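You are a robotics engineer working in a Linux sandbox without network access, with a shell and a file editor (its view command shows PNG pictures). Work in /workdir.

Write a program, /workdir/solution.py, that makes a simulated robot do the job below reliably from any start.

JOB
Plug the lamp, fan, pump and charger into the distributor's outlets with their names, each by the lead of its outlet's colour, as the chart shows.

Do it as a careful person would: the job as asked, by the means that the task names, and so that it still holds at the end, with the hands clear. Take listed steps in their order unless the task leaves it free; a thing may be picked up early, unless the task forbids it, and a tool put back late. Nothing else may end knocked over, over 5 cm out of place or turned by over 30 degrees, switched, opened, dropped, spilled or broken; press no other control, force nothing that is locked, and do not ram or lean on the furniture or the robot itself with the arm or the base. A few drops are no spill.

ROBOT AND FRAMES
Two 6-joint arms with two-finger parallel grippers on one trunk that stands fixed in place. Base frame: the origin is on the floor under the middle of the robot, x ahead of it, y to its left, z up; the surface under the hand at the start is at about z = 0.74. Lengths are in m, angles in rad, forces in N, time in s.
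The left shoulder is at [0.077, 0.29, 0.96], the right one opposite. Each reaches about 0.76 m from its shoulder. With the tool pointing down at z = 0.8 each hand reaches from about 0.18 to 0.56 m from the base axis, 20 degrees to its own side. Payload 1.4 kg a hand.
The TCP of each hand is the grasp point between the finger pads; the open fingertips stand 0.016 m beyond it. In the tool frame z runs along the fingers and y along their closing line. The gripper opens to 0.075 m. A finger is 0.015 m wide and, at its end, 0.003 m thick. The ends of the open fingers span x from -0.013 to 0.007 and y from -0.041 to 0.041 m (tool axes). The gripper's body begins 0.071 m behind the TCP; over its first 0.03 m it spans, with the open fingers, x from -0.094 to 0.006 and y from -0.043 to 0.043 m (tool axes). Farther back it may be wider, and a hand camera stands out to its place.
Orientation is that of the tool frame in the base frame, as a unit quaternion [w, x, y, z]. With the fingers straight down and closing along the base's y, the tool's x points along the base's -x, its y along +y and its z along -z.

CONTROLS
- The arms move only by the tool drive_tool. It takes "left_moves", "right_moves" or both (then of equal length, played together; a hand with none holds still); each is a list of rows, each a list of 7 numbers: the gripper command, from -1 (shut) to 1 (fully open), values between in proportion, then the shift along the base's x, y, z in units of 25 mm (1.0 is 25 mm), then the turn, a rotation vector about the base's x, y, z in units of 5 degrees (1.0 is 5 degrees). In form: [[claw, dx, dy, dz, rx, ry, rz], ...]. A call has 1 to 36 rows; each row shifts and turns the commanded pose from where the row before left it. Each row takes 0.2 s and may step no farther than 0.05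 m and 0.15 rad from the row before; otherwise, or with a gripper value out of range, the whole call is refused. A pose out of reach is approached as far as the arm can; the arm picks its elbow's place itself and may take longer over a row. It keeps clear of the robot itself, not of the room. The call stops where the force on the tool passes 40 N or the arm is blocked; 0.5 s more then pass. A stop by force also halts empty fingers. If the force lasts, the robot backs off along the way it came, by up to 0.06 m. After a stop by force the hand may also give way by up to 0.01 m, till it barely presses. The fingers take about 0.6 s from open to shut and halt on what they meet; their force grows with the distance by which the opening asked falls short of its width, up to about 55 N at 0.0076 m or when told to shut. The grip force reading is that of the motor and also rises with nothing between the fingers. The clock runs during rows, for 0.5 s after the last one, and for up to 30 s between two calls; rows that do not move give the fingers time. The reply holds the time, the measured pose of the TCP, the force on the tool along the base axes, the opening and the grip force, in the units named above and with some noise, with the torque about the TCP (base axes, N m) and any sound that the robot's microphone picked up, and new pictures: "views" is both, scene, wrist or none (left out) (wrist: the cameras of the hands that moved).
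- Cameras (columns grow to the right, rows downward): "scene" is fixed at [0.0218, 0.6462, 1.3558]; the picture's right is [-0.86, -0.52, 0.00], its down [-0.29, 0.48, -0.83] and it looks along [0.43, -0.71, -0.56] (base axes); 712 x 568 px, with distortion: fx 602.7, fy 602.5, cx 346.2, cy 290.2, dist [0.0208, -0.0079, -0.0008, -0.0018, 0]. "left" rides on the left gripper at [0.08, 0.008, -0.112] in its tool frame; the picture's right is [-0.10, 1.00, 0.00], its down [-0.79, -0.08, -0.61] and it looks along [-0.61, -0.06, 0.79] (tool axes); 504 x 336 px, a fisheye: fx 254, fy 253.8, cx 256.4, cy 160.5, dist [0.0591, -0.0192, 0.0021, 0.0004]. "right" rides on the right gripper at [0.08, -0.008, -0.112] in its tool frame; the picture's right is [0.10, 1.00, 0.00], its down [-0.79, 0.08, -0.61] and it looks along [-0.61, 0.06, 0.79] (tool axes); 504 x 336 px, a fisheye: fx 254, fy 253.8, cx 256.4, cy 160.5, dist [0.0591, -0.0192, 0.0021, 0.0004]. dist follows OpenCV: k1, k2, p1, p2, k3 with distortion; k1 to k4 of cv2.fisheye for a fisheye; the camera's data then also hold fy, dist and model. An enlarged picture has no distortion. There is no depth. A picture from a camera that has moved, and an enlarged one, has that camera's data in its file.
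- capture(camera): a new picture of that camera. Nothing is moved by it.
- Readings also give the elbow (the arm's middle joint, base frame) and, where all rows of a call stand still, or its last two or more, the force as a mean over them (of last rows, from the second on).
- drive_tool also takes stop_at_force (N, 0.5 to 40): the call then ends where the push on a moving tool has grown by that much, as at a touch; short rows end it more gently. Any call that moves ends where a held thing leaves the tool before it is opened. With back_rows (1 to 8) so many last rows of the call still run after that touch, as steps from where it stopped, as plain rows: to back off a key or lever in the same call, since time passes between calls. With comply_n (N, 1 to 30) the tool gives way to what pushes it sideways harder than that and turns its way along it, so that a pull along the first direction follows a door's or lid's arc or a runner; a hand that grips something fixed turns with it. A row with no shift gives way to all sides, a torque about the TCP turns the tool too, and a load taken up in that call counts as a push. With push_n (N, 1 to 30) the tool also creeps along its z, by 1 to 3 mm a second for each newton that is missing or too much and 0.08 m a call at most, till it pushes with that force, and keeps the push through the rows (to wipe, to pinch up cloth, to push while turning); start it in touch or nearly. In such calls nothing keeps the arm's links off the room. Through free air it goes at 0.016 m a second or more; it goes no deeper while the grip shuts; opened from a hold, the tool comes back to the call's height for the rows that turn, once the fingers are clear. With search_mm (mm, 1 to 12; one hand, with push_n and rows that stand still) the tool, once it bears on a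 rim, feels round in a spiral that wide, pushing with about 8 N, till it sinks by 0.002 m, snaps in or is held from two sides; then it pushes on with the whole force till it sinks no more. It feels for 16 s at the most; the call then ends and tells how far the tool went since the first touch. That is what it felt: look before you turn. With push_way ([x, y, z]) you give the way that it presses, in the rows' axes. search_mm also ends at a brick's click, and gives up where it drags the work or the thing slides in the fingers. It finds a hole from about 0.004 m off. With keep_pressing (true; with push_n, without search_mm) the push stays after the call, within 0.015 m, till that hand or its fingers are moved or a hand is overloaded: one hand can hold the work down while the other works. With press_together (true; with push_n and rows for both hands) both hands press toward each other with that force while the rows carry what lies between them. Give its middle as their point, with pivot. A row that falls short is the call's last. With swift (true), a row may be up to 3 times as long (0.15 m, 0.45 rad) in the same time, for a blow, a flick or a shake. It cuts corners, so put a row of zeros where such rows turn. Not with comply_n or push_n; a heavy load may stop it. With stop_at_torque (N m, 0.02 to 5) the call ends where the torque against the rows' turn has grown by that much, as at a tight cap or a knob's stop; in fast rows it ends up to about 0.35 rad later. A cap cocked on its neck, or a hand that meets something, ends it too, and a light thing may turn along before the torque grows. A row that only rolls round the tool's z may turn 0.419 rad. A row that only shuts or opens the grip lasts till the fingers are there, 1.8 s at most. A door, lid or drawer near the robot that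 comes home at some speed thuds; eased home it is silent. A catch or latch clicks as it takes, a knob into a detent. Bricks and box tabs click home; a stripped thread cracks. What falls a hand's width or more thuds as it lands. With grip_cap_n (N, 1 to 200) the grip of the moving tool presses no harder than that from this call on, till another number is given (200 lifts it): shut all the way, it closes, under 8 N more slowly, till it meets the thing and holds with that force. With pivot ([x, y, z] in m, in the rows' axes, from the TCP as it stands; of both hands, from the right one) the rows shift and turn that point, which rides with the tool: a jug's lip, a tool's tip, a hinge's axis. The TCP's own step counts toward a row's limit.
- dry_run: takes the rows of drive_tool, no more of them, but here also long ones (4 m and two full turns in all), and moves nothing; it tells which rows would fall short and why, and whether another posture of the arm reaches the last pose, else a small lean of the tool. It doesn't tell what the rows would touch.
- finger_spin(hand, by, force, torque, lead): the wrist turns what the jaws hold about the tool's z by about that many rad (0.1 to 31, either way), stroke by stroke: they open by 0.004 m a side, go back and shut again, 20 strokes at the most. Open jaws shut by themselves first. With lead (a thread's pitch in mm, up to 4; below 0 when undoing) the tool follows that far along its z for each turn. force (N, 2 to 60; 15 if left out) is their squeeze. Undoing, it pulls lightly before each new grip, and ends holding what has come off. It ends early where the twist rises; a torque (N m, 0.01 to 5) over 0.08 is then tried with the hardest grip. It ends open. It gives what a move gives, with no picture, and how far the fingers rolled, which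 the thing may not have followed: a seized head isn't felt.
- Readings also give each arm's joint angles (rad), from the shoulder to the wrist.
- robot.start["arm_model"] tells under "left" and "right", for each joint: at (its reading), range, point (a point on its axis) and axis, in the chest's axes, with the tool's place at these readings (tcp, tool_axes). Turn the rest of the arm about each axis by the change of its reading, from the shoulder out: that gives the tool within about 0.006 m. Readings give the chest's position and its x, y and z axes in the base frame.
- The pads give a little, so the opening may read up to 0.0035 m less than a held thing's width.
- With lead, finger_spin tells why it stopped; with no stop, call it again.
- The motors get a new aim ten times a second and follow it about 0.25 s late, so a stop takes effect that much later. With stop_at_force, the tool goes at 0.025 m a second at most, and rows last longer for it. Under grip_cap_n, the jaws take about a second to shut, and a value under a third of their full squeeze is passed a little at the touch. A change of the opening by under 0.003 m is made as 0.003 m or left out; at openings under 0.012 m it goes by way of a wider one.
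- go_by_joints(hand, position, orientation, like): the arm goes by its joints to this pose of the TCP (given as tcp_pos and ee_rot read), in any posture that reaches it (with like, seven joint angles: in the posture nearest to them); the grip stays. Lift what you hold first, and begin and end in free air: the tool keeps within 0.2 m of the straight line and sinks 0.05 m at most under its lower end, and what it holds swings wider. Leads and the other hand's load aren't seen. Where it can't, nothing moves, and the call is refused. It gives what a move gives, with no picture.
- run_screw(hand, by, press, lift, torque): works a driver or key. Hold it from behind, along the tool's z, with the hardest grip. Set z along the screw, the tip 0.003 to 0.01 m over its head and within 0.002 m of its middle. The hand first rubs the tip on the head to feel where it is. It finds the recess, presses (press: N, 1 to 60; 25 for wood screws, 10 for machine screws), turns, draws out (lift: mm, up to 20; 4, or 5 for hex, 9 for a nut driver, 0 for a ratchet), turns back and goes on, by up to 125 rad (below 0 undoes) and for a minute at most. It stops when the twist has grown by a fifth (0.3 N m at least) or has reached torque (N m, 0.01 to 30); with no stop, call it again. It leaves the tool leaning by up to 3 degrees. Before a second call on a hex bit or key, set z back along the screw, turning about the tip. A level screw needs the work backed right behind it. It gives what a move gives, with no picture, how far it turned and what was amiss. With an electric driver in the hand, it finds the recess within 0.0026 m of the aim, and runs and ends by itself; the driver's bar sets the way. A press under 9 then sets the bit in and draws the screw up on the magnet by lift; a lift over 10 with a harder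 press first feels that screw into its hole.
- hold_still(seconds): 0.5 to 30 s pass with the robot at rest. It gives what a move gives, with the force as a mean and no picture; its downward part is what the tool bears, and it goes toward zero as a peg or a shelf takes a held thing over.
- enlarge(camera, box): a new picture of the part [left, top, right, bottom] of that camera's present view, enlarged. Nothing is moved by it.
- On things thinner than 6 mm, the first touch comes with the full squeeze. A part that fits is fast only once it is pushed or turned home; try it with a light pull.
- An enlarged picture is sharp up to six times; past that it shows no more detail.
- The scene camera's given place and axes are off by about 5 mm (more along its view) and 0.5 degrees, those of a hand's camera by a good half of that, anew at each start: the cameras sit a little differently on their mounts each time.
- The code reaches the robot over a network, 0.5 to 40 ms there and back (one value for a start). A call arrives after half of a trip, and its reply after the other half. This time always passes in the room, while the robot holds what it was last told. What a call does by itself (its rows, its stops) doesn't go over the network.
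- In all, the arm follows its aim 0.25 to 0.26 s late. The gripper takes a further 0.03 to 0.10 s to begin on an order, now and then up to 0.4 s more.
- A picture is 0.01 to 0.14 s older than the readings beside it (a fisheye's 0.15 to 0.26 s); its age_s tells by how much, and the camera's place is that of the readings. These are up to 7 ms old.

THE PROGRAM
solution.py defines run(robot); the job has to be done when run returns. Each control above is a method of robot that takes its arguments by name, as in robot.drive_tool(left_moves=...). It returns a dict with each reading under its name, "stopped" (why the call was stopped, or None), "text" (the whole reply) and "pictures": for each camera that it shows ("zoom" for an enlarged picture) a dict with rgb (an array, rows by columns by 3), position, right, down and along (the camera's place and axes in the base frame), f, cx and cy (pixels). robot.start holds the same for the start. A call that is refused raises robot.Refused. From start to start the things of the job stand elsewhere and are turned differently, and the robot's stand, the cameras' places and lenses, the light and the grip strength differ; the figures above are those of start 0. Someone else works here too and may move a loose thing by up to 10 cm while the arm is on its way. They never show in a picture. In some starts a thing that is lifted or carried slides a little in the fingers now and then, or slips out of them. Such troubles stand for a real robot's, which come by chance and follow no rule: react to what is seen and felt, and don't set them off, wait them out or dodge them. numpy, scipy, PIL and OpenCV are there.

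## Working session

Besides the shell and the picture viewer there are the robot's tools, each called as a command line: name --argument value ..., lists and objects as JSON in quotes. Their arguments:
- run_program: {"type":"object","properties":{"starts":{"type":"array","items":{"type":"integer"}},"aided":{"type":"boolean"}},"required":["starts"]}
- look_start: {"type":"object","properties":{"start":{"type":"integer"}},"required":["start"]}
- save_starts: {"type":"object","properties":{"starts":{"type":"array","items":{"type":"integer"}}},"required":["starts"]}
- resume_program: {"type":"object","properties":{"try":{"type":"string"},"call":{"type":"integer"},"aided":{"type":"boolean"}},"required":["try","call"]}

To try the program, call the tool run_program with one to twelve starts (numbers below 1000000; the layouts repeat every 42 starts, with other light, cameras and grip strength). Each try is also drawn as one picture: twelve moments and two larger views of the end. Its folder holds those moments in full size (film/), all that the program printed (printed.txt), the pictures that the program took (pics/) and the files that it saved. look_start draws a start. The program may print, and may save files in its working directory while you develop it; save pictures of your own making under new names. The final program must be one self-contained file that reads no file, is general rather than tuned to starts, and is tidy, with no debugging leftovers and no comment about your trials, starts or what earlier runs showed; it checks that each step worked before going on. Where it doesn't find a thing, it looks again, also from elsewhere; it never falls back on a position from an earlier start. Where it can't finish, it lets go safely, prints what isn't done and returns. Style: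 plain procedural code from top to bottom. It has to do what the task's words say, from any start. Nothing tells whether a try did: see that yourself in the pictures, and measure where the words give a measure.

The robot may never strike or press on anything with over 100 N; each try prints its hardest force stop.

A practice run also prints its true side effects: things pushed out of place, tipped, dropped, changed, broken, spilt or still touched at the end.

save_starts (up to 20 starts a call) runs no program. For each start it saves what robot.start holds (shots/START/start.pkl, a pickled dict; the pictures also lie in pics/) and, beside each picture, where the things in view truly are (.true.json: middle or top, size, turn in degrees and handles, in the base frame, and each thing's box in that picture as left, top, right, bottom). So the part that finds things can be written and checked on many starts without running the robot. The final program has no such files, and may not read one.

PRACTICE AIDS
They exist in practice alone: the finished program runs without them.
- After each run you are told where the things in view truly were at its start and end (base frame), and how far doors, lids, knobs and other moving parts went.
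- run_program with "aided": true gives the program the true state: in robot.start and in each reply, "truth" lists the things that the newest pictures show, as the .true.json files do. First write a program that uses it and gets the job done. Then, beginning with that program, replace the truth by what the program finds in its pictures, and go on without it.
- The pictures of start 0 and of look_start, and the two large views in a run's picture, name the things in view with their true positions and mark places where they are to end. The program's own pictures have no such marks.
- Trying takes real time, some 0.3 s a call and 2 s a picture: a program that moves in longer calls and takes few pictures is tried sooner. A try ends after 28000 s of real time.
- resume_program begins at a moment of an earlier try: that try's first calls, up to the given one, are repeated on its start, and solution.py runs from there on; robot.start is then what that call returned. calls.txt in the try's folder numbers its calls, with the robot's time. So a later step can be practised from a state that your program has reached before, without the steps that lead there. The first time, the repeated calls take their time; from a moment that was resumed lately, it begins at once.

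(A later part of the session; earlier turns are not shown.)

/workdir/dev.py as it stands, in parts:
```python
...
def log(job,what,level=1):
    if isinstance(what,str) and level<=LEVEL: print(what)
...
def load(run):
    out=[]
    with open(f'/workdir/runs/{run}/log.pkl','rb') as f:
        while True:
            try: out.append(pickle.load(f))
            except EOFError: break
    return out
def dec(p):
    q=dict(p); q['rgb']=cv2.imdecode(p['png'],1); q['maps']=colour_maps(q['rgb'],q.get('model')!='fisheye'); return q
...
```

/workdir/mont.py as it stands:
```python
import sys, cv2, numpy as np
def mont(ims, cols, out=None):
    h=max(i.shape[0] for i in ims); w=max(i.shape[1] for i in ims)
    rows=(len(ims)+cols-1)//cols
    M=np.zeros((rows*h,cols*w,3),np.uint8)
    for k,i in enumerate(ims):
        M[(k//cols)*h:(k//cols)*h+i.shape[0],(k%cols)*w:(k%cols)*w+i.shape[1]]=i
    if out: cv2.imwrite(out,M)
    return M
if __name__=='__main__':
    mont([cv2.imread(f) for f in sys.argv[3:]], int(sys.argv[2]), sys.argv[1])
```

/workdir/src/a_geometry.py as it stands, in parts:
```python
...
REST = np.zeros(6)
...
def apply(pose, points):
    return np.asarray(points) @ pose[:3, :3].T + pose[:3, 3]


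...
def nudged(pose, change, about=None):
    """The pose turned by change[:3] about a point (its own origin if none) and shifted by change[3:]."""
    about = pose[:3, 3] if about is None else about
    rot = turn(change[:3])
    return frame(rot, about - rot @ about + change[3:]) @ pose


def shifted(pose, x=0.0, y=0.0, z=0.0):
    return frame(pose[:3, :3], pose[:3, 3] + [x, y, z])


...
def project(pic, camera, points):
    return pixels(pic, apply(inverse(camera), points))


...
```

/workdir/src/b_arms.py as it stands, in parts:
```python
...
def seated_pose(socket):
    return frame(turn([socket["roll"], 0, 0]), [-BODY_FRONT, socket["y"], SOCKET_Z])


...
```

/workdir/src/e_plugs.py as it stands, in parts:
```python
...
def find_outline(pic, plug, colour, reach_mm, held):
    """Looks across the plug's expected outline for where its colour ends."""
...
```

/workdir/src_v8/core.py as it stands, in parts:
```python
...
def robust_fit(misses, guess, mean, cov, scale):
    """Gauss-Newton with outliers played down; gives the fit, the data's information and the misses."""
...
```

```bash
cd /workdir && cat src/f_plan.py src/h_main.py src/z_debug.py
```

```text
# ---------------------------------------------------------------- choosing what to do next

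def grasp_pose(plug, style):
    """The tool's pose with its fingertips on both sides of the plug or of its lead."""
    pitch = -np.arcsin(plug[2, 0]) * (abs(plug[2, 0]) > 0.2)
    heading, roll = turn([0, 0, heading_of(plug)]), turn([style["roll"], 0, 0])
    rot = heading @ turn([0, pitch, 0]) @ roll @ tool_pose([0, 0, 0], style["twist"], style["lean"])[:3, :3]
    return frame(rot, apply(plug, [style["along"], 0, 0]) - heading @ roll @ [0, 0, grip_depth(style)] - rot @ FINGERTIP)


def grip_depth(style):
    """How far the fingertips reach past the plug's axis; less in a rolled grasp, where one of them is nearer the table."""
    return GRIP_DEPTH * (1 if by_lead(style) else 1 - abs(style["roll"]))


def least_opening(style):
    return 0.0204 + 0.024 * abs(np.sin(style["twist"])) + 0.006 * abs(style["roll"])


def by_lead(style):
    return style["along"] < -0.02


def style_cost(style):
    return (2 * abs(np.sin(style["twist"])) + 2 * abs(style["lean"] - USUAL["lean"]) + 2.5 * abs(style["roll"])
            + (np.cos(style["twist"]) < 0) - 40 * style["along"] * by_lead(style))


def styles(twists, leans, rolls, alongs):
    return sorted((dict(zip(USUAL, values)) for values in itertools.product(twists, leans, rolls, alongs)), key=style_cost)


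def can_grasp(job, hand, plug, style):
    tool = grasp_pose(plug, style)
    return (not collides(job, tool, least_opening(style) + 0.004, 0.003)
            and all(posture(job, hand, shifted(tool, z=z), True) is not None for z in (0, HOVER)))


def hold_for(lean):
    """A plug's pose in the tool's axes when it is taken for plugging in."""
    return inverse(grasp_pose(np.eye(4), dict(USUAL, lean=lean)))


def before(socket, held, x, y=0.0, z=0.0):
    """The tool's pose that puts the held plug's middle at x on the socket's axis."""
    return shifted(seated_pose(socket), x + BODY_FRONT, y, z) @ inverse(held)


def joint_give(job, hand, joints, held):
    """How far each joint's aim has to lead it for the pin to push into a socket with one newton."""
    pose, jacobian = forward(job[hand], joints)
    way = job["bench"][0, :3]
    return jacobian.T @ np.r_[np.cross(pose[:3, :3] @ apply(held, [PIN_TIP, 0, 0]), way), way] / STIFFNESS


def can_insert(job, hand, socket, held, planning=False):
    seated = before(socket, held, -BODY_FRONT)
    joints = posture(job, hand, seated, planning, ease=0.055)
    if (joints is None or collides(job, seated, 0.014, 0.004 if planning else -0.003)
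            or posture(job, hand, before(socket, held, socket["stand_off"], z=0.05), planning) is None):
        return False
    pushing = joints + (26 if planning else 20) * joint_give(job, hand, joints, held)
    return bool(((pushing > job[hand]["range"][:, 0]) & (pushing < job[hand]["range"][:, 1])).all())


def roll_for(job, hand, socket, lean):
    """The least roll about the round pin with which the hand can push a plug into the socket, or None."""
    tight = [way["roll"] for way in job["tight"] if (way["hand"], way["socket"]["y"], way["lean"]) == (hand, socket["y"], lean)]
    rolls = [side * roll for roll in (0.2, 0.4, 0.55) + (0.7, 0.85) * bool(tight) for side in (1, -1)]
    emptied = dict(job, sockets=[s for s in job["sockets"] if s is not socket])
    return next((roll for roll in [0] + rolls
                 if roll not in tight and can_insert(emptied, hand, dict(socket, roll=roll), hold_for(lean), True)), None)


def ways_in(job, sockets):
    """The hands, leans and rolls with which these sockets can be reached."""
    ways = [{"hand": hand, "socket": socket, "lean": lean, "roll": roll_for(job, hand, socket, lean)}
            for socket, hand, lean in itertools.product(sockets, HANDS, (0.45, 0.55, 0.35))]
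    return [way for way in ways if way["roll"] is not None]


def way_cost(job, way):
    hand, socket, lean = way["hand"], way["socket"], way["lean"]
    return (2 * abs(way["roll"]) + 3 * socket["done"] * abs(way["roll"] - socket["roll"])
            + 0.5 * abs(socket["y"] - 0.25 * job[hand]["side"])
            + sum(0.25 * (failure[0] == hand) + 0.35 * (failure == (hand, lean)) for failure in socket["failures"][-3:]))


def is_tight(job, way):
    """Whether, by the robot's own check, the arm comes too near its body on this way in."""
    socket = dict(way["socket"], roll=way["roll"])
    stops = ((socket["stand_off"], 0.05), (socket["stand_off"] - 0.005, 0), (-BODY_FRONT, 0))
    return not rehearse(job, way["hand"], [before(socket, hold_for(way["lean"]), x, z=z) for x, z in stops])


def note_tight_ways(job):
    """Shortens the stand-off before a socket with a tight way in, and rules out the ways that are tight even so."""
    for hand in HANDS:
        park(job, hand)
    sockets = job["sockets"]
    while sockets:
        tight = [way for way in ways_in(job, sockets) if is_tight(job, way)]
        job["tight"] += [way for way in tight if way["socket"]["stand_off"] == SHORT_STAND_OFF]
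        sockets = [socket for socket in sockets if any(way["socket"] is socket for way in tight)]
        for socket in sockets:
            socket["stand_off"] = SHORT_STAND_OFF


def clutter(views, pose, xs, ys):
    """How much of a patch of the table, given in a pose's own axes, lies under leads."""
    flat = level_pose([*pose[:2, 3], 0.004], heading_of(pose))
    points = apply(flat, [[[x, y, 0] for x in xs for y in ys]])
    return max(float(sample(maps, project(pic, pic["camera"], points)).max(2).mean()) for pic, maps in views)


def buries(job, colour, loose):
    """How much this lead, once plugged in, would lie across the other loose leads or stand in the way of their plugs."""
    left, right = sorted(s["y"] for s in job["sockets"] if s["colour"] == colour)
    arc, behind = np.linspace(0, np.pi, 40), np.linspace(0, 0.2, 21)
    lead = np.stack([-0.03 - 0.15 * abs(np.sin(arc)) ** 0.7, (left + right) / 2 + (left - right) / 2 * np.cos(arc)], 1)
    cords = [apply(p["pose"], np.outer(-behind, [1, 0, 0]))[:, :2] for p in loose if p["colour"] != colour]
    return sum((ramp(np.linalg.norm(cord[:, None] - lead, axis=2).min(1), 0.05, 0.015) * (1 - behind / 0.2) ** 2).max()
               + 0.3 * ramp(np.linalg.norm(cord[0] - lead[[0, -1]], axis=1).min(), 0.15, 0.08) for cord in cords)


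def cramped(job, place):
    """Whether a place on the table is so near the robot's stand that a hand can hardly take a plug there."""
    return bool((abs(apply(inverse(job["bench"]), place)) < STAND + 0.1).all())


def order_cost(job, plug, mate, socket, hoists):
    """A lead stays untwisted if its two plugs keep their sides and the one with the longer way goes first.

    A hoisted lead goes to its right socket first, so that its free end comes down on the left, where there is room.
    """
    side = 1 if socket["y"] > min(s["y"] for s in open_sockets(job, plug["colour"])) else -1
    crossed = mate is not None and side * apply(inverse(plug["pose"]), mate["pose"][:3, 3])[1] > 0
    passing = 0 if mate is None else ramp(side * mate["pose"][1, 0], 0.2, 0.7)
    landing = 1.5 * (side > 0) + 5 * cramped(job, [-0.1, socket["y"] - 0.25 * side, 0])
    return 0.7 * crossed + (landing if hoists else 3 * passing)


def direct_moves(job, plug, mate, ways, hoists):
    """The ways to take a plug straight to a socket, each with its cost."""
    moves, found = [], {}
    for way in ways:
        hand, socket, lean = way["hand"], way["socket"], way["lean"]
        if (hand, lean) not in found:
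            found[hand, lean] = next((style for style in styles((0, 0.2, -0.2, 0.4, -0.4), [lean], (0, 0.3, -0.3), [USUAL["along"]])
                                      if can_grasp(job, hand, plug["pose"], style)), None)
        style = found[hand, lean]
        if style:
            cost = style_cost(style) + way_cost(job, way) + order_cost(job, plug, mate, socket, hoists)
            moves.append({"cost": cost, "hand": hand, "plug": plug, "style": style, "socket": socket, "roll": way["roll"]})
    return moves


def relay_moves(job, plug, pics):
    """The ways to pick a plug up, by its body or by its lead, only to lay it down better; each with its cost."""
    leans, twists, rolls = (0.45, 0.15, -0.2), np.array([0, 0.3, -0.3]), (0, 0.3, -0.3, 0.5, -0.5)
    alongs = [x for x in (-0.032, -0.05) if any(colour_share(pic, plug["colour"], plug["pose"], x, 0.008, 0.008) > 0.3 for pic in pics)]
    kinds = (styles(twists, leans, rolls, [USUAL["along"]]), styles(np.pi + twists, leans, rolls, [0]),
             styles(np.r_[twists, np.pi + twists], leans, rolls[:3], alongs))
    moves = []
    for hand, kind in itertools.product(HANDS, kinds):
        style = next((style for style in kind if can_grasp(job, hand, plug["pose"], style)), None)
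        if style:
            moves.append({"cost": 2.2 + 0.5 * style_cost(style) + abs(plug["pose"][1, 3] - 0.25 * job[hand]["side"]),
                          "hand": hand, "plug": plug, "style": style, "socket": None})
    return moves


def unplug_moves(job, socket):
    """The ways to take a seated plug out and put it in again, so as to lay its lead afresh."""
    plug = {"colour": socket["colour"], "pose": level_pose([-0.1, socket["y"], HALF_WIDTH], 0)}
    moves = [{"cost": 3.5 + way_cost(job, way), "hand": way["hand"], "plug": plug, "style": dict(USUAL, lean=way["lean"]),
              "socket": socket, "roll": way["roll"], "hoist": bool(open_sockets(job, socket["colour"]))}
             for way in ways_in(job, [socket])]
    misses = misses_at(job, socket["colour"], plug["pose"])
    return [dict(move, cost=move["cost"] + sum(alike(move, miss) for miss in misses)) for move in moves]


def alike(a, b):
    return (a["hand"] == b["hand"] and by_lead(a["style"]) == by_lead(b["style"])
            and abs(a["style"]["twist"] - b["style"]["twist"]) < 1)


def barred(job, plug):
    """Whether a lead that is plugged in may lie over this one, although their places do not cross."""
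    own = [socket["y"] for socket in open_sockets(job, plug["colour"])]
    sides = [[np.sign(y - np.clip(y, min(own), max(own))) for y in (plug["pose"][1, 3], a["y"], b["y"])]
             for a, b in zip(job["sockets"][::2], job["sockets"][1::2]) if a["done"] and b["done"]]
    return any(abs(sum(three)) == 3 for three in sides)


def cord_moves(job, colour, own, pics):
    """The ways to take a loose lead by its cord, best near a plug, so as to hoist it and lay it out afresh."""
    def cost(cord):
        from_plug = min((distance(cord["pose"], plug["pose"]) for plug in own), default=0)
        return 3 * (1 - cord["fit"]) + 10 * abs(from_plug - 0.05) + len(misses_at(job, colour, cord["pose"]))

    cords = sorted((cord for pic in pics for cord in find_cords(pic, colour)), key=cost)[:6]
    return [dict(move, hoist=True, cost=move["cost"] + cost(cord)) for cord in cords for move in relay_moves(job, cord, [])]


def in_a_heap(job, colour, own):
    """Whether a loose lead shows no plug, or the last two tries at its plugs left the hand empty."""
    last = [miss for miss in job["misses"] if miss["plug"]["colour"] == colour][-2:]
    return not own or sum(miss["empty"] and "cord" not in miss["plug"] for miss in last) == 2


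def lead_moves(job, colour, loose, pics):
    """The moves with one lead. A plug that lies free, is plain to see and leaves none among the boxes costs least."""
    own, begun = [plug for plug in loose if plug["colour"] == colour], anchor_of(job, colour) is not None
    ways, untried = ways_in(job, open_sockets(job, colour)), all(miss["plug"]["colour"] != colour for miss in job["misses"])
    moves = [dict(move, cost=move["cost"] + 12 * (colour not in lost_colours(job, loose)))
             for socket in job["sockets"] if socket["done"] and socket["colour"] == colour for move in unplug_moves(job, socket)]
    if not begun and in_a_heap(job, colour, own):
        moves = [dict(move, cost=move["cost"] - 5) for move in cord_moves(job, colour, own, pics)]
    for plug in own:
        mate = next((p for p in own if p is not plug), None)
        views = [(pic, without(pic, [plug["pose"]])) for pic in pics]
        crowded = clutter(views, plug["pose"], np.arange(-0.016, 0.006, 0.002), np.r_[0.011:0.02:0.002, -0.019:-0.01:0.002])
        misses = misses_at(job, colour, plug["pose"])
        cost = 3 * crowded + 2 * (1 - plug["shown"]) + 3 * ramp(plug["fit"], 0.55, 0.3) + 0.7 * len(misses)
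        cost += 1.5 * ramp(mate["pose"][0, 3], -0.09, 0) if mate else 0
        hoists = not (begun or leads_over(job, colour)) and (mate is None or barred(job, plug) or cramped(job, mate["pose"][:3, 3]))
        options = direct_moves(job, plug, mate, ways, hoists)
        if misses or min((move["cost"] for move in options), default=np.inf) > (2.2 if mate and untried else 9):
            options += relay_moves(job, plug, pics)
        moves += [dict(move, hoist=hoists, cost=move["cost"] + cost + 1.5 * sum(alike(move, miss) for miss in misses))
                  for move in options]
    return moves


def farthest_socket(job, plug):
    return max(open_sockets(job, plug["colour"]), key=lambda socket: abs(socket["y"] - plug["pose"][1, 3]))


def wait_cost(job, colour, loose):
    """A loose lead waits while it lies under another or would bury one. Of two woven leads, the longer way waits.

    So does one that belongs wholly on the left, where the free ends of hoisted leads come down.
    """
    way = {p["colour"]: abs(farthest_socket(job, p)["y"] - p["pose"][1, 3]) for p in loose}
    tops = leads_over(job, colour)
    waits = any(colour not in leads_over(job, top) or way.get(top, 1) < way.get(colour, 1) for top in tops)
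    leftmost = all(socket["y"] > 0 for socket in open_sockets(job, colour))
    return 2.5 * (buries(job, colour, loose) + leftmost) + (4 if waits else -len(tops))


def choose_move(job, loose, pics):
    """The cheapest move whose grasp is within reach. A plug to be done again comes first, then a lead that is begun."""
    ranked = [(move["cost"] - 20, move) for socket in job["sockets"] if socket["redo"] for move in unplug_moves(job, socket)]
    for colour in {socket["colour"] for socket in job["sockets"] if not socket["done"]}:
        base, weight = (wait_cost(job, colour, loose), 0.3) if anchor_of(job, colour) is None else (-5, 1)
        ranked += [(base + weight * move["cost"], move) for move in lead_moves(job, colour, loose, pics)]
    for _, move in sorted(ranked, key=lambda item: item[0]):
        tool = grasp_pose(move["plug"]["pose"], move["style"])
        park(job, other(move["hand"]))
        if (move["socket"] and move["socket"]["done"]) or rehearse(job, move["hand"], [shifted(tool, z=HOVER), tool]):
            return move
        log(job, f"   TIGHT pick {move['hand']} {COLOURS[move['plug']['colour']]} {list(move['style'].values())}")
    return None


def spot_cost(job, plug, spot):
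    """A plug is best laid down near its socket, turned so that its cord lies easy."""
    anchor = anchor_of(job, plug["colour"])
    if anchor is not None and not 0.1 < distance(spot, anchor) < 0.3:
        return np.inf
    easy = 0 if anchor is None else 0.8 * np.sign(spot[1, 3] - anchor[1, 3])
    return ((1.5 if anchor is None else 3) * abs(spot[1, 3] - farthest_socket(job, plug)["y"]) + 0.4 * abs(heading_of(spot) - easy)
            + 0.5 * distance(spot, plug["pose"]) + len(misses_at(job, plug["colour"], spot)))


def choose_spot(job, move, loose, pics):
    """A free place to lay down what is held, from which a hand can take the plug to a socket."""
    plug, hand = move["plug"], move["hand"]
    ways = [way for way in ways_in(job, [farthest_socket(job, plug)]) if way["lean"] == USUAL["lean"]]
    takers = {way["hand"] for way in ways if abs(way["roll"]) == min(abs(w["roll"]) for w in ways)}
    views = [(pic, without(pic, [plug["pose"]])) for pic in pics]
    spots = []
    for x, y, heading in itertools.product((-0.08, -0.11, -0.14), np.arange(-0.33, 0.34, 0.03), np.arange(-4, 5) * 0.4):
        spot = level_pose([x, y, HALF_WIDTH], heading)
        cost = spot_cost(job, plug, spot) + 3 * abs(x + 0.11)
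        if cost < np.inf and all(distance(spot, other_plug["pose"]) > 0.055 for other_plug in loose if other_plug is not plug):
            spots.append((cost + 6 * clutter(views, spot, np.arange(-0.03, 0.031, 0.005), np.arange(-0.028, 0.03, 0.004)), spot))
    fallback = None
    for _, spot in sorted(spots, key=lambda item: item[0]):
        if can_grasp(job, hand, spot, move["style"]):
            nearby = [nudged(spot, np.array([0, 0, 0.25, 0, 0.02, 0]) * side) for side in (-1, 1)]
            if any(all(can_grasp(job, taker, pose, USUAL) for pose in nearby) for taker in takers):
                return spot
            if fallback is None or abs(spot[1, 3]) + abs(heading_of(spot)) < abs(fallback[1, 3]) + abs(heading_of(fallback)):
                fallback = spot
    return fallback


# ---------------------------------------------------------------- the job

def make_move(job, move, loose, pics):
    """Picks a plug up, then plugs it in or lays it down. Tells whether a loose plug was picked up."""
    hand, socket = move["hand"], move["socket"]
    log(job, f"MOVE {hand} {COLOURS[move['plug']['colour']]}{'-UNPLUG' * bool(socket and socket['done'])} {brief(move['plug']['pose'])} -> {socket and socket['y']} style {np.round(list(move['style'].values()), 3).tolist()} roll {move.get('roll')} cost {move['cost']:.2f}")
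    if socket:
        socket["roll"] = move["roll"]
    unplugs = socket and socket["done"]
    held = unplug(job, move) if unplugs else pick(job, move)
    if held is not None and socket:
        if insert(job, move, held):
            let_go(job, hand, back=0.03, views="wrist")
            confirm(job, hand, socket, move["style"]["lean"])
        if socket["done"]:
            return not unplugs
        socket["failures"].append((hand, move["style"]["lean"]))
    job["misses"].append(dict(move, empty=held is None))
    if held is not None:
        spot = choose_spot(job, move, loose, pics) if holds(job, hand, cord=True) else None
        log(job, f"   spot {spot is not None and brief(spot)}")
        lay_down(job, move, spot)
    return held is not None


def check_sockets(job):
    """Looks at every socket once more, since handling one lead can tug at another."""
    for socket in sorted(job["sockets"], key=lambda s: s["y"]):
        way = min(ways_in(job, [socket]), key=lambda way: way_cost(job, way), default=None)
        if way:
            socket["roll"] = way["roll"]
            if hover(job, way["hand"], socket, way["lean"]):
                confirm(job, way["hand"], socket, way["lean"])


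def unfinished(job):
    return [socket for socket in job["sockets"] if socket["redo"] or not socket["done"]]


def plug_in_all(job):
    note_tight_ways(job)
    log(job, f"TIGHT {[(w['socket']['y'], w['hand'][0], w['lean'], w['roll']) for w in job['tight']]}")
    for _ in range(45):
        loose, pics = survey(job)
        move = choose_move(job, loose, pics)
        fruitless = move is None or not make_move(job, move, loose, pics)
        job["setbacks"] += fruitless
        if not unfinished(job) or (fruitless and job["setbacks"] % 8 == 0):
            check_sockets(job)
        if not unfinished(job) or job["setbacks"] >= MOST_SETBACKS:
            return


def set_down(job, hand):
    """Lowers whatever the hand holds until it rests on something, and lets go."""
    reading = job[hand]["command"] = read_pose(job, hand)
    if job[hand]["grip"] == -1:
        glide(job, hand, shifted(reading, z=TABLE_Z + 0.02 - reading[2, 3]), stop_at_force=12)
        let_go(job, hand)


def run(robot):
    job = {"robot": robot, "reply": robot.start, "bench": shifted(np.eye(4), -1, 0, -TABLE_Z),
           "sockets": [], "misses": [], "close_ups": [], "crossings": set(), "tight": [], "setbacks": 0}
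    job.update({hand: arm_from_start(robot.start, hand) for hand in HANDS})
    try:
        if find_station(job) and read_labels(job):
            plug_in_all(job)
    except (robot.Refused, np.linalg.LinAlgError) as trouble:
        print(f"Cannot go on: {trouble}")
        for hand in HANDS:
            set_down(job, hand)
    for hand in HANDS:
        park(job, hand)
    if not job["sockets"]:
        print("Not done: the distributor and the labels could not be made out, so nothing is plugged in.")
    for socket in unfinished(job):
        print(f"Not done: the {COLOURS[socket['colour']]} lead is not fully plugged into its {socket['kind']}.")


import pickle, time, os, traceback
SHOTS = []
def true_plugs(job):
    return [t for t in job["reply"].get("truth") or [] if "plug" in t["name"]]
def log(job, what, level=1):
    if isinstance(what, str):
        if not what: return
        with open("log.txt", "a") as f:
            f.write(f"{job['reply']['time']:6.1f} {what}\n")
        return
    if isinstance(what, list):
        keep = []
        for p in what:
            q = {k: v for k, v in p.items() if k not in ("maps", "rgb")}
            q["png"] = cv2.imencode(".png", p["rgb"])[1]
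            keep.append(q)
        with open("log.pkl", "ab") as f:
            pickle.dump(dict(time=job["reply"]["time"], pics=keep, truth=job["reply"].get("truth"), bench=job["bench"],
                             sockets=[dict(s) for s in job.get("sockets", [])],
                             reply={k: v for k, v in job["reply"].items() if k not in ("pictures", "truth")}), f)
def brief(p):
    return f"({p[0,3]*1e3:.1f},{p[1,3]*1e3:.1f},{p[2,3]*1e3:.1f} h{np.degrees(heading_of(p)):.1f} p{np.degrees(np.arcsin(p[2,0])):.1f})"
def true_plug(job, plug):
    ts = [t for t in job["reply"].get("truth") or [] if t["name"] == COLOURS[plug["colour"]] + " plug"]
    if not ts: return ""
    t = min(ts, key=lambda t: np.linalg.norm(apply(job["bench"], t["centre"]) - plug["pose"][:3, 3]))
    return f"TRUE {t['centre']} yaw {t['yaw']} tilt {t.get('tilt')}"
MOST_SETBACKS = 12
_plug_in_all = plug_in_all
def plug_in_all(job):
    if job["robot"].start["time"] > 1:
        check_sockets(job)
    _plug_in_all(job)
_hoist = hoist
def hoist(job, hand, *a):
    ok = _hoist(job, hand, *a)
    cv2.imwrite(f"hoist_{int(job['reply']['time']):04d}.jpg", job["robot"].capture(camera="scene")["pictures"]["scene"]["rgb"][..., ::-1])
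    return ok
```

```bash
cd /workdir && cat dev.py && cat t36.py && cat q.sh && cat src/c_locate.py | sed -n 60,179p
```

```text
import sys,pickle,glob,numpy as np,cv2,time
for f in sorted(glob.glob('/workdir/src/[a-h]_*.py')): exec(open(f).read(),globals())
from mont import mont
def log(job,what,level=1):
    if isinstance(what,str) and level<=LEVEL: print(what)
LEVEL=1
def load(run):
    out=[]
    with open(f'/workdir/runs/{run}/log.pkl','rb') as f:
        while True:
            try: out.append(pickle.load(f))
            except EOFError: break
    return out
def dec(p):
    q=dict(p); q['rgb']=cv2.imdecode(p['png'],1); q['maps']=colour_maps(q['rgb'],q.get('model')!='fisheye'); return q
def bgr(p,k=1): return cv2.resize(np.ascontiguousarray(p['rgb'][...,::-1]),None,fx=k,fy=k)
def drawplug(p,P,im,k=1,col=(255,0,255)):
    pts=plug_outline(p,P)[0]
    for a in project(p,p['camera'],apply(P,np.r_[pts,[[0.027,0,0]]])): cv2.circle(im,(int((a[0]+.5)*k),int((a[1]+.5)*k)),1,col,-1)
    return im
def truth_plugs(e):
    out=[]
    for t in e['truth'] or []:
        if 'plug' in t['name']:
            out.append((t['name'].split()[0],e['bench']@level_pose(t['centre'],np.radians(t['yaw']+90)),t.get('tilt')))
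    return out
def brief(p):
    return f"({p[0,3]*1e3:.1f},{p[1,3]*1e3:.1f},{p[2,3]*1e3:.1f} h{np.degrees(heading_of(p)):.1f} p{np.degrees(np.arcsin(p[2,0])):.1f})"
def true_plug(job,plug): return ''
def fake_job(start,e):
    st=pickle.load(open(f'/workdir/shots/{start%42}/start.pkl','rb'))
    job=dict(reply=e['reply'],bench=e['bench'],sockets=[dict({'roll':0,'stand_off':STAND_OFF},**k) for k in e['sockets']],misses=[],close_ups=[],setbacks=0,tight=[],crossings=set(),edges=bench_edges([0,1,2,3]))
    job.update({h:arm_from_start(st,h) for h in HANDS}); return job
import dev,sys
from dev import *
L=load('032_start22'); e=[e for e in L if e['time']<376.8][-1]
job=fake_job(22,e)
job['tight']=[dict(hand='right',socket=dict(y=-0.29),lean=0.35,roll=0.55)]
print([(s['y'],s['stand_off'],s['done']) for s in job['sockets']])
ways=ways_in(job,open_sockets(job,2))
plug=dict(colour=2,pose=level_pose([-0.047,-0.337,0.006],np.radians(-93)))
for m in direct_moves(job,plug,None,ways,True): print(m['socket']['y'],m['hand'],m['style'],m['roll'],round(m['cost'],2))
print([(w['socket']['y'],w['hand'],w['lean'],w['roll']) for w in ways])
#!/bin/bash
# one line a run
cd /workdir
./m.sh $(ls runs | grep "^$1") | grep -v "labels\|TIGHT \[\]\|DRAW OUT -\|press 28.*True\|row 10 .*blocked\|HOIST \[.*0.52\|RESYNC" | awk '/^==/{printf "\n%s:",$2; next} / -> /{printf " %s%s>%s",substr($2,1,1),substr($3,1,1)($3~/UNPLUG/?"U":""),gensub(/.*-> ([^ ]*).*/,"\\1",1); next} {s=substr($0,2,44); gsub(/CROSS /,"X",s); sub(/ depth.*/,"",s); printf " [%s]",s}' | cut -c1-${2:-700}; echo; cat runs/$1*/printed.txt
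    hue = sample(pic["maps"][..., :4], (point + 1.5 * normal)[:, None])[:, 0]
    inside = sample(image, (point + 1.5 * normal)[:, None])[:, 0]
    fits = np.where(kind < WHITE, hue[rows, np.minimum(kind, 3)] > 0.2, inside.min(1) > 0.75 * inside.max(1))
    fits &= (strength[rows, index] > 18) & (value[rows, index] < 0.62 * value[rows, index + 8]) & (abs(per_mm) > 0.25)
    found &= np.where(kind == METAL, (strength[rows, index] > 6) & (abs(per_mm) > 1.3), fits)
    found &= ((uv > 4) & (uv < np.array(image.shape[1::-1]) - 5)).all(1)
    return point, normal, found


def robust_fit(misses, guess, mean, cov, scale):
    """Gauss-Newton with outliers played down; gives the fit, the data's information and the misses."""
    prior = np.linalg.inv(cov)
    for _ in range(4):
        miss = misses(guess)
        jacobian = np.stack([(misses(guess + 1e-5 * e) - miss) / 1e-5 for e in np.eye(len(guess))], 1)
        weight = 1 / (1 + (miss / scale) ** 2) ** 2
        information = jacobian.T @ (jacobian * weight[:, None])
        guess = guess - np.linalg.solve(information + prior, jacobian.T @ (weight * miss) + prior @ (guess - mean))
    return guess, information, miss


def rough_error(pic, camera, about, edges, mean, cov):
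    """A random search for the pose error that lays the model's colours on the picture's."""
    used = (edges["kind"] < METAL) & (np.arange(len(edges["kind"])) % 3 == 0)
    kind, at, inward = edges["kind"][used], edges["at"][used], edges["inward"][used]
    spread, random = np.linalg.cholesky(cov), np.random.default_rng(0)
    trials = random.normal(size=(12000, 6))
    for round_, blur in enumerate((2, 1.5, 1, 1, 0.7, 0.5)):
        maps = cv2.GaussianBlur(pic["maps"], (0, 0), blur)
        maps[[0, -1]], maps[:, [0, -1]] = 0, 0
        errors = mean + trials @ spread.T
        rots = Rotation.from_rotvec(errors[:, :3]).as_matrix()
        contrast = 0
        for points, sign in ((at + 0.002 * inward, 1), (at - 0.005 * inward, -1)):
            moved = (points[None] - about - errors[:, None, 3:]) @ rots + about
            uv = np.clip(np.rint(project(pic, camera, moved)), 0, np.array(maps.shape[1::-1]) - 1).astype(int)
            contrast = contrast + sign * maps[uv[..., 1], uv[..., 0], kind[None]]
        score = np.maximum(contrast, 0).sum(1) - 0.5 * (trials ** 2).sum(1)
        best = trials[np.argsort(-score)[:30]]
        trials = np.r_[best, best[random.integers(30, size=2500)] + random.normal(size=(2500, 6)) * 0.25 * 0.7 ** round_]
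    return mean + spread @ best[0]


def fit_error(job, pics, about, error, mean, cov):
    """Lays the model's edges on the pictures, from one guess. Gives the error, its information and how many matched."""
    edges, cameras = job["edges"], [job["bench"] @ camera_pose(pic) for pic in pics]
    for reach in (5, 4, 3, 2):
        found = [find_edges(pic, nudged(camera, error, about), edges, reach * np.sqrt(pic["f"] / 254))
                 for pic, camera in zip(pics, cameras)]

        def misses(change):
            return np.concatenate([
                ((project(pic, nudged(camera, change, about), edges["at"][ok]) - point[ok]) * normal[ok]).sum(1)
                for pic, camera, (point, normal, ok) in zip(pics, cameras, found)])

        error, information, miss = robust_fit(misses, error, mean, cov, max(0.7, reach - 2))
    return error, information, int((abs(miss) < 1).sum())


def locate(job, hand, pics, mean, cov, guess=None):
    """Fixes the hand's true pose from pictures at its present posture, starting from the expected error or a guess.

    Each picture gets its camera's pose on the bench. Gives the error and a sighting (None if too little matched).
    """
    about = true_pose(job, hand, REST)[:3, 3]
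    wide = cov + np.diag([0.012] * 3 + [0.005] * 3) ** 2
    if guess is None:
        guess = rough_error(pics[0], job["bench"] @ camera_pose(pics[0]), about, job["edges"], mean, wide)
    fits = [fit_error(job, pics, about, start, mean, cov) for start in (mean, guess)]
    error, information, matched = max(fits, key=lambda fit: fit[2] - (fit[0] - mean) @ np.linalg.solve(wide, fit[0] - mean))
    sighting = None
    if matched >= 30:
        loose = information + np.linalg.inv(25 * cov)
        alone = mean + np.linalg.solve(loose, (information + np.linalg.inv(cov)) @ (error - mean))
        sighting = {"joints": read_joints(job, hand), "reading": read_pose(job, hand), "matched": matched,
                    "pose": true_pose(job, hand, alone), "cov": np.linalg.inv(loose)}
    else:
        error = mean
    for pic in pics:
        pic["camera"] = nudged(job["bench"] @ camera_pose(pic), error, about)
    log(job, f"   locate {hand} n={[f[2] for f in fits]} err={np.round(np.degrees(error[:3]), 1)} {np.round(error[3:] * 1e3, 1)} new={np.round(np.degrees((error - mean)[:3]), 1)} {np.round((error - mean)[3:] * 1e3, 1)} m2={(error - mean) @ np.linalg.solve(cov, error - mean):.0f}")
    return error, sighting


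def picture(job, hand):
    """The hand camera's newest picture, with its colour maps."""
    if hand not in (job["reply"].get("pictures") or {}):
        job["reply"] = {**job["reply"], **job["robot"].capture(camera=hand)}
    pic = job["reply"]["pictures"][hand]
    return dict(pic, maps=colour_maps(pic["rgb"]))


def enlarge(job, hand, pic, points):
    """An enlarged picture that takes in these points, as the located picture shows them."""
    uv = project(pic, pic["camera"], points)
    size = np.array(pic["rgb"].shape[1::-1])
    half = np.clip(np.ptp(uv, axis=0).max() / 2 + 5, 20, size.min() / 2 - 1)
    middle = np.clip((uv.min(0) + uv.max(0)) / 2, half, size - 1 - half)
    box = [int(round(v)) for v in (*(middle - half), *(middle + half))]
    zoom = job["robot"].enlarge(camera=hand, box=box)["pictures"]["zoom"]
    return dict(zoom, maps=colour_maps(zoom["rgb"], close=True),
                camera=pic["camera"] @ inverse(camera_pose(pic)) @ camera_pose(zoom))


def look(job, hand, points=None):
    """Takes a located picture, enlarged round the points if there are any. Gives it and the hand's error."""
    arm, joints = job[hand], read_joints(job, hand)
    mean, cov = expected_error(job, hand, joints)
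    pics = [picture(job, hand)]
    error, sighting = locate(job, hand, pics, mean, cov)
    if points is not None:
        pics.append(enlarge(job, hand, pics[0], points))
        error, sighting = locate(job, hand, pics, mean, cov, error)
    if sighting:
        arm["sightings"] = [s for s in arm["sightings"] if np.abs(s["joints"] - joints).max() > 0.05][-30:] + [sighting]
        learn_errors(job, hand)
    log(job, pics)
    return pics[-1], error
```

```bash
cd /workdir && grep -h "socket -\?0" runs/034_start81/log.txt | cut -c1-170 | tail -22; echo; grep -h "socket -\?0" runs/034_start87/log.txt | cut -c1-170 | tail -22; du -sh runs; df -h . | tail -1
```

```text
 115.4    socket -0.06 (-16.3,-60.0,36.3 h0.3 p-0.1) share 0.59 fill 1.00 TRUE [0.469, -0.1, 0.776] yaw -90.0 tilt 91
 188.3    socket 0.17 (-15.0,170.2,36.0 h-0.2 p-0.1) share 0.96 fill 1.00 TRUE [0.469, 0.13, 0.776] yaw 90.0 tilt 90
 265.5    socket -0.02 (-15.5,-20.1,36.0 h0.4 p-0.6) share 0.69 fill 1.00 TRUE [0.469, -0.06, 0.776] yaw -90.0 tilt 89
 397.1    socket -0.29 (-16.6,-290.0,36.0 h0.0 p0.2) share 0.95 fill 1.00 TRUE [0.468, -0.33, 0.776] yaw -90.0 tilt 91
 462.4    socket -0.17 (-16.3,-170.0,36.2 h0.0 p1.3) share 0.97 fill 1.00 TRUE [0.468, -0.21, 0.775] yaw -90.0 tilt 91
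 547.8    socket 0.02 (-17.0,19.8,36.0 h0.4 p1.1) share 0.63 fill 1.00 TRUE [0.468, -0.02, 0.775] yaw -89.0 tilt 93
 563.4    socket 0.02 (-16.5,19.8,36.0 h0.4 p0.7) share 0.61 fill 1.00 TRUE [0.469, -0.02, 0.775] yaw -90.0 tilt 92
 654.9    socket 0.17 (-15.2,170.2,36.4 h-0.3 p-1.1) share 0.95 fill 1.00 TRUE [0.469, 0.13, 0.776] yaw 90.0 tilt 90
 695.6    socket 0.17 (-15.1,170.0,36.0 h0.2 p0.1) share 0.99 fill 1.00 TRUE [0.469, 0.13, 0.776] yaw 90.0 tilt 90
 761.0    socket 0.29 (-16.4,289.6,35.9 h-0.0 p0.1) share 0.95 fill 1.00 TRUE [0.469, 0.25, 0.776] yaw -90.0 tilt 91
 830.3    socket 0.06 (-16.5,59.7,36.1 h1.0 p-2.5) share 0.95 fill 1.00 TRUE [0.466, 0.02, 0.778] yaw -90.0 tilt 86
 837.6    socket -0.29 (-16.6,-288.9,36.3 h-2.8 p-0.4) share 0.96 fill 1.00 TRUE [0.468, -0.329, 0.776] yaw -93.0 tilt 90
 840.6    socket -0.17 (-16.7,-169.9,36.2 h-0.4 p1.0) share 0.95 fill 1.00 TRUE [0.468, -0.21, 0.776] yaw -90.0 tilt 91
 848.8    socket -0.06 (-16.0,-60.0,36.3 h0.6 p-0.3) share 0.59 fill 1.00 TRUE [0.469, -0.1, 0.776] yaw -90.0 tilt 90
 857.6    socket -0.02 (-15.8,-20.4,36.3 h0.7 p-1.1) share 0.54 fill 1.00 TRUE [0.469, -0.06, 0.776] yaw -89.0 tilt 89
 866.0    socket 0.02 (-16.6,19.8,36.1 h0.5 p0.5) share 0.62 fill 1.00 TRUE [0.469, -0.02, 0.775] yaw -90.0 tilt 92
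 868.5    socket 0.06 (-16.3,59.7,36.0 h1.0 p-2.6) share 0.97 fill 1.00 TRUE [0.466, 0.02, 0.778] yaw -90.0 tilt 86
 871.5    socket 0.17 (-15.0,170.1,36.0 h0.1 p-0.3) share 0.97 fill 1.00 TRUE [0.469, 0.13, 0.776] yaw 90.0 tilt 90
 874.5    socket 0.29 (-16.5,290.1,36.0 h0.1 p-0.0) share 0.97 fill 1.00 TRUE [0.469, 0.25, 0.776] yaw -90.0 tilt 91

 532.0    socket 0.02 (-20.0,19.9,35.9 h0.3 p0.8) share 0.78 fill 1.00 TRUE [0.465, -0.02, 0.775] yaw -90.0 tilt 92
 552.4    socket 0.02 (-19.9,19.8,35.9 h0.6 p0.8) share 0.80 fill 1.00 TRUE [0.465, -0.02, 0.775] yaw -90.0 tilt 92
 690.5    socket 0.02 (-10.1,20.2,36.3 h-0.3 p0.7) share 0.38 fill 1.00 TRUE [0.468, -0.02, 0.777] yaw -90.0 tilt 88
 772.5    socket 0.06 (-15.8,59.9,36.0 h0.3 p-0.4) share 0.82 fill 1.00 TRUE [0.469, 0.02, 0.776] yaw -90.0 tilt 90
 841.7    socket 0.29 (-17.8,289.8,36.1 h0.5 p0.2) share 0.94 fill 1.00 TRUE [0.468, 0.25, 0.776] yaw -90.0 tilt 91
 860.1    socket 0.29 (-16.7,289.9,36.1 h0.5 p0.3) share 0.97 fill 1.00 TRUE [0.469, 0.25, 0.776] yaw -90.0 tilt 91
 960.0    socket -0.06 (-15.7,-59.8,36.1 h-0.7 p0.5) share 0.54 fill 1.00 TRUE [0.469, -0.1, 0.776] yaw -91.0 tilt 90
1002.0    socket -0.06 (-16.3,-60.1,36.0 h0.0 p0.7) share 0.51 fill 1.00 TRUE [0.469, -0.1, 0.776] yaw -90.0 tilt 91
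1064.6    socket -0.29 (-16.6,-289.9,36.0 h-0.3 p0.2) share 0.93 fill 1.00 TRUE [0.469, -0.33, 0.776] yaw -90.0 tilt 91
1166.8    socket -0.06 (-16.0,-59.4,36.2 h-1.6 p0.6) share 0.57 fill 1.00 TRUE [0.469, -0.099, 0.776] yaw -92.0 tilt 90
1210.3    socket -0.06 (-16.3,-59.9,36.2 h-0.5 p0.4) share 0.55 fill 1.00 TRUE [0.468, -0.1, 0.776] yaw -90.0 tilt 91
1307.5    socket -0.02 (-18.6,-19.9,36.1 h-0.3 p-0.8) share 0.79 fill 1.00 TRUE [0.465, -0.06, 0.777] yaw -90.0 tilt 89
1323.2    socket -0.02 (-17.7,-19.5,36.1 h-1.3 p-1.3) share 0.79 fill 1.00 TRUE [0.466, -0.06, 0.777] yaw -91.0 tilt 87
1327.0    socket -0.29 (-16.6,-289.7,36.0 h-0.6 p0.0) share 0.88 fill 1.00 TRUE [0.469, -0.33, 0.776] yaw -91.0 tilt 91
1329.8    socket -0.17 (-16.7,-169.8,36.3 h-0.8 p0.9) share 0.91 fill 1.00 TRUE [0.469, -0.21, 0.776] yaw -91.0 tilt 91
1332.7    socket -0.06 (-16.2,-59.7,36.0 h-0.8 p0.6) share 0.59 fill 1.00 TRUE [0.469, -0.1, 0.776] yaw -91.0 tilt 91
1341.3    socket -0.02 (-17.1,-19.5,35.8 h-0.6 p-1.8) share 0.77 fill 1.00 TRUE [0.466, -0.06, 0.777] yaw -91.0 tilt 87
1356.9    socket -0.02 (-18.3,-19.7,36.0 h-0.4 p-1.8) share 0.86 fill 1.00 TRUE [0.465, -0.06, 0.777] yaw -91.0 tilt 88
1365.8    socket 0.02 (-16.0,19.6,36.0 h0.7 p0.1) share 0.56 fill 1.00 TRUE [0.468, -0.02, 0.776] yaw -89.0 tilt 90
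1374.4    socket 0.06 (-15.7,60.1,35.9 h0.1 p-0.2) share 0.92 fill 1.00 TRUE [0.469, 0.02, 0.776] yaw -90.0 tilt 90
1377.6    socket 0.17 (-15.3,170.2,36.1 h-0.1 p0.2) share 0.95 fill 1.00 TRUE [0.469, 0.13, 0.776] yaw -91.0 tilt 90
1380.7    socket 0.29 (-16.3,289.9,35.9 h0.4 p-0.1) share 0.96 fill 1.00 TRUE [0.469, 0.25, 0.776] yaw -90.0 tilt 91
7.6G	runs
/dev/vda        252G  9.4G   72G  12% /
```

```bash
cd /workdir && cat > t37.py <<'EOF'
import dev,sys,re
from dev import *
out=[]
for d in sorted(glob.glob('runs/034_*')+glob.glob('runs/028_*')+glob.glob('runs/027_*')):
    run=d.split('/')[1]
    L=load(run)
    for line in open(d+'/log.txt'):
        m=re.match(r'\s*([\d.]+)\s+socket (-?[\d.]+) \(.*share ([\d.]+) fill ([\d.]+) TRUE \[(.*)\] yaw (\S+) tilt (\S+)',line)
        if not m: continue
        t,y=float(m[1]),float(m[2])
        if float(m[4])<0.5: continue
        e=[e for e in L if abs(e['time']-t)<0.06 and len(e['pics'])==2][-1]
        s=[s for s in e['sockets'] if s['y']==y][0]
        out.append(dict(run=run,t=t,socket=s,pic=e['pics'][1],true=eval('['+m[5]+']'),tilt=float(m[7]),yaw=float(m[6]),bench=e['bench']))
pickle.dump(out,open('sockviews.pkl','wb')); print(len(out))
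EOF
python3 t37.py
```

```text
664
```

```bash
cd /workdir && cat > t38.py <<'EOF'
import dev,sys,re
from dev import *
V=pickle.load(open('sockviews.pkl','rb'))
def fit_plug2(pic, colour, plug, spread, pivot=0.0):
    axes = np.kron(np.eye(2), plug[:3, :3])
    lever=np.eye(6); lever[4,2]=-pivot; lever[5,1]=pivot
    axes=axes@lever
    cov, change = axes @ np.diag(spread) ** 2 @ axes.T, REST
    for reach in (4, 2, 1, 0.7):
        points, uv, normal, per_mm, count = find_outline(pic, nudged(plug, change), colour, reach, False)
        def misses(guess):
            off = project(pic, pic["camera"], apply(nudged(plug, guess), points)) - uv
            return (off * normal).sum(1) / np.hypot(0.5, 0.12 * per_mm)
        change, _, miss = robust_fit(misses, change, REST, cov, 1.2 + 2.5 * (reach - 0.7))
    return nudged(plug, change), (abs(miss) < 2).sum() / count
R=[]
for v in V:
    pic=dec(v['pic']); s=v['socket']
    tx=v['true'][0]; tx-= 0.5188 if tx>0.495 else 0.4688
    if abs(tx)>0.012: continue
    row=[tx*1e3, 90-v['tilt'], s['y']]
    for sp,pv in (([0.3,0.02,0.02,0.003,0.0004,0.0004],0),([0.3,0.05,0.05,0.003,0.0003,0.0003],0.022),([0.3,0.1,0.05,0.003,0.0002,0.0002],0.022)):
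        fits=[fit_plug2(pic,s['colour'],shifted(seated_pose(s),x=o),sp,pv) for o in (0,-0.005)]
        p,sh=max(fits,key=lambda f:f[1])
        row+=[(p[0,3]+0.016)*1e3,-np.degrees(np.arcsin(p[2,0])),sh]
    R.append((v['run'],v['t'],row))
pickle.dump(R,open('sockfits.pkl','wb'))
EOF
time python3 t38.py; cat > t39.py <<'EOF'
import pickle,numpy as np
R=pickle.load(open('sockfits.pkl','rb'))
A=np.array([r[2] for r in R]); np.set_printoptions(precision=1,suppress=True,linewidth=200)
ok=A[:,0]>-1.5
for k in range(3):
    x,p,sh=A[:,3+3*k:6+3*k].T
    g=ok&(sh>0.45)
    print(k,g.sum(),ok.sum(),'x',np.percentile(x[g],[0,1,5,50,95,99,100]),'pitch err',np.percentile((p-A[:,1])[g],[0,1,5,50,95,99,100]))
    for y in sorted(set(A[:,2])): print('   ',y,np.round([np.median(x[g&(A[:,2]==y)]),np.std(x[g&(A[:,2]==y)])],2),end='')
    print()
for r in R:
    if r[2][0]<=-1.5: print(r[0],r[1],np.array(r[2])*[1,1,100,1,1,100,1,1,100,1,1,100])
EOF
python3 t39.py
```

```text
0 603 611 x [-2.1 -1.2 -0.7  0.1  1.1  1.7  2.1] pitch err [-2.8 -2.  -1.4  0.3  1.3  1.8  2.4]
    -0.29 [-0.1  0.5]    -0.17 [0.  0.7]    -0.06 [0.1 0.5]    -0.02 [0.2 0.4]    0.02 [-0.1  0.4]    0.06 [0.  0.6]    0.17 [0.8 0.6]    0.29 [-0.1  0.5]
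1 610 611 x [-1.7 -1.2 -0.7 -0.   1.   1.6  2.5] pitch err [-2.6 -2.2 -1.5  0.5  1.7  2.3  5.2]
    -0.29 [-0.4  0.4]    -0.17 [0.3 0.5]    -0.06 [0.3 0.6]    -0.02 [0.  0.4]    0.02 [0.1 0.4]    0.06 [-0.2  0.6]    0.17 [0.5 0.6]    0.29 [-0.4  0.3]
2 610 611 x [-4.  -1.1 -0.8  0.   1.2  1.8  2.7] pitch err [-3.1 -2.6 -1.7  0.5  1.8  2.5  8.2]
    -0.29 [-0.4  0.4]    -0.17 [0.6 0.5]    -0.06 [0.6 0.7]    -0.02 [0.1 0.4]    0.02 [0.2 0.5]    0.06 [-0.2  0.6]    0.17 [0.5 0.7]    0.29 [-0.4  0.2]
027_start46 684.7 [ -2.8  -4.  -17.   -3.   -2.4  94.7  -1.8  -3.7  97.4  -1.8  -3.8  94.9]
027_start53 622.7 [-2.8 -2.  -2.  -3.3 -0.8 61.  -2.7 -1.8 61.  -2.8 -0.5 59.3]
027_start56 605.6 [-1.8  0.  29.  -2.1  1.3 96.2 -2.5  1.9 93.6 -2.5  1.8 91. ]
027_start58 441.1 [-1.8 -1.  29.  -1.9  0.2 89.5 -1.9 -0.5 91.9 -1.7 -1.2 89.4]
027_start62 376.1 [-1.8  0.  17.  -1.  -0.3 91.7 -0.7 -1.1 96.4 -0.6 -1.8 97.6]
027_start62 646.7 [-1.8  0.  17.  -0.9  0.2 96.2 -1.1  0.2 94.8 -1.   0.3 96.1]
034_start81 830.3 [-2.8  4.   6.  -0.5  2.5 94.7 -2.3  4.7 95.9 -2.3  4.7 93.2]
034_start81 868.5 [-2.8  4.   6.  -0.3  2.6 97.3 -3.2  5.9 93.  -3.2  6.6 91.5]
034_start86 865.4 [-1.8  2.  29.  -0.1  2.1 97.6 -1.4  3.6 96.3 -1.6  3.8 98.8]
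034_start86 944.0 [ -3.8  -1.  -17.   -3.6  -0.4  96.3  -3.2  -0.6  96.3  -3.1  -1.   93.8]
034_start86 985.4 [-1.8  2.  29.  -0.6  1.3 93.6 -1.3  2.2 98.7 -1.5  2.7 98.7]
034_start87 516.2 [-3.8 -2.   2.  -3.9 -0.6 76.9 -3.4 -1.3 74.4 -3.2 -2.3 76.9]
034_start87 532.0 [-3.8 -2.   2.  -4.  -0.8 77.6 -3.4 -1.5 76.3 -3.4 -1.7 76.3]
034_start87 552.4 [-3.8 -2.   2.  -3.9 -0.8 80.5 -3.3 -1.8 78.  -3.3 -1.5 81.7]
034_start87 1307.5 [-3.8  1.  -2.  -2.6  0.8 78.9 -3.3  1.7 76.  -3.2  1.7 78.9]
034_start87 1323.2 [-2.8  3.  -2.  -1.7  1.3 78.7 -2.7  2.8 76.  -2.6  2.6 81.3]
034_start87 1341.3 [-2.8  3.  -2.  -1.1  1.8 76.6 -2.8  3.1 84.2 -2.9  3.3 82.9]
034_start87 1356.9 [-3.8  2.  -2.  -2.3  1.8 86.3 -3.7  2.8 89.  -3.6  2.7 87.7]
real	2m49.531s
user	2m40.551s
sys	0m0.314s
```

```bash
cd /workdir && grep -n "STOP" runs/034_start82/log.txt | cut -c1-260; grep -v "score\|locate" runs/034_start82/log.txt | grep -B14 -A6 "STOP.*force" | cut -c1-200 | head -60; ls runs/034_start82; grep -h "STOP" runs/0{27,28,34}*/log.txt | grep -v "row 10 \|blocked" | cut -c1-170 | head -20
```

```text
668: 592.4    STOP right: stopped in row 15 (right hand): the force on the tool passed its limit at 93 N (the readings are from after the stop); the commanded pose is now the measured one
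825: 792.5    STOP left: stopped in row 10 (left hand): the arm was blocked; the commanded pose is now the measured one
 523.5 MOVE left yellow (-77.5,-159.3,7.2 h-70.9 p0.6) -> 0.06 style [0.0, 0.45, 0.0, -0.008] roll 0 cost 2.90
 534.0    close-up None TRUE [0.429, -0.2, 0.747] yaw -163.0 tilt 90
 552.6 survey y(-0.055,-0.211,-73,0.83,1.00) y(-0.068,-0.218,-104,0.30,1.00)
 552.6 MOVE right yellow (-93.0,-126.0,7.0 h-60.0 p0.0) -> None style [0.0, 0.45, 0.0, -0.008] roll None cost -2.23
 564.4    close-up (-89.0,-128.0,7.0 h-60.0 p0.0) fit 0.99 TRUE [0.429, -0.2, 0.747] yaw -163.0 tilt 90
 564.4    grip swept 0.1 opening 0.03 higher 0
 566.8    close-up (-87.0,-130.0,7.0 h-60.0 p0.0) fit 0.97 TRUE [0.429, -0.2, 0.747] yaw -163.0 tilt 90
 566.8    grip swept 0.0 opening 0.03 higher 0
 574.5    down miss [-0.2 -1.2 -3.3]
 576.0    shut 0.0034
 577.7    spot (-80.0,90.0,7.0 h0.0 p0.0)
 577.7    HOIST [-0.1   -0.126  0.52 ] 0.8 0
 585.2    HOIST [-0.1  -0.27  0.52] 0.8 0
 585.2    RESYNC right [ 0.041 -0.05   0.003 -0.002  0.002  0.019]
 592.4    STOP right: stopped in row 15 (right hand): the force on the tool passed its limit at 93 N (the readings are from after the stop); the commanded pose is now the measured one
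 607.5 survey y(-0.061,-0.096,34,0.90,1.00) y(-0.108,-0.093,23,0.58,1.00)
 615.4 MOVE right yellow (-61.2,-96.0,6.5 h33.6 p-1.7) -> 0.06 style [0.0, 0.55, 0.0, -0.008] roll 0 cost 0.61
 618.9    close-up (-60.7,-95.5,7.0 h32.9 p0.0) fit 0.95 TRUE [0.423, -0.087, 0.747] yaw 123.0 tilt 90
 618.9    grip swept 0.0 opening 0.03 higher 0
 625.1    close-up (-62.5,-96.6,8.6 h33.4 p-2.7) fit 0.77 TRUE [0.423, -0.087, 0.747] yaw 123.0 tilt 90
 625.1    grip swept 0.0 opening 0.03 higher 0
calls.txt
film
film.png
hoist_0585.jpg
hoist_0589.jpg
hoist_0642.jpg
hoist_0648.jpg
log.pkl
log.txt
pics
printed.txt
solution.py
 227.8    STOP left: stopped in row 7 (left hand): the held thing left the tool; the commanded pose is now the measured one
 592.4    STOP right: stopped in row 15 (right hand): the force on the tool passed its limit at 93 N (the readings are from after the stop); the commanded pose is now the
 926.9    STOP left: stopped in row 6 (left hand): the force on the tool passed its limit at 40 N (the readings are from after the stop); the commanded pose is now the me
```

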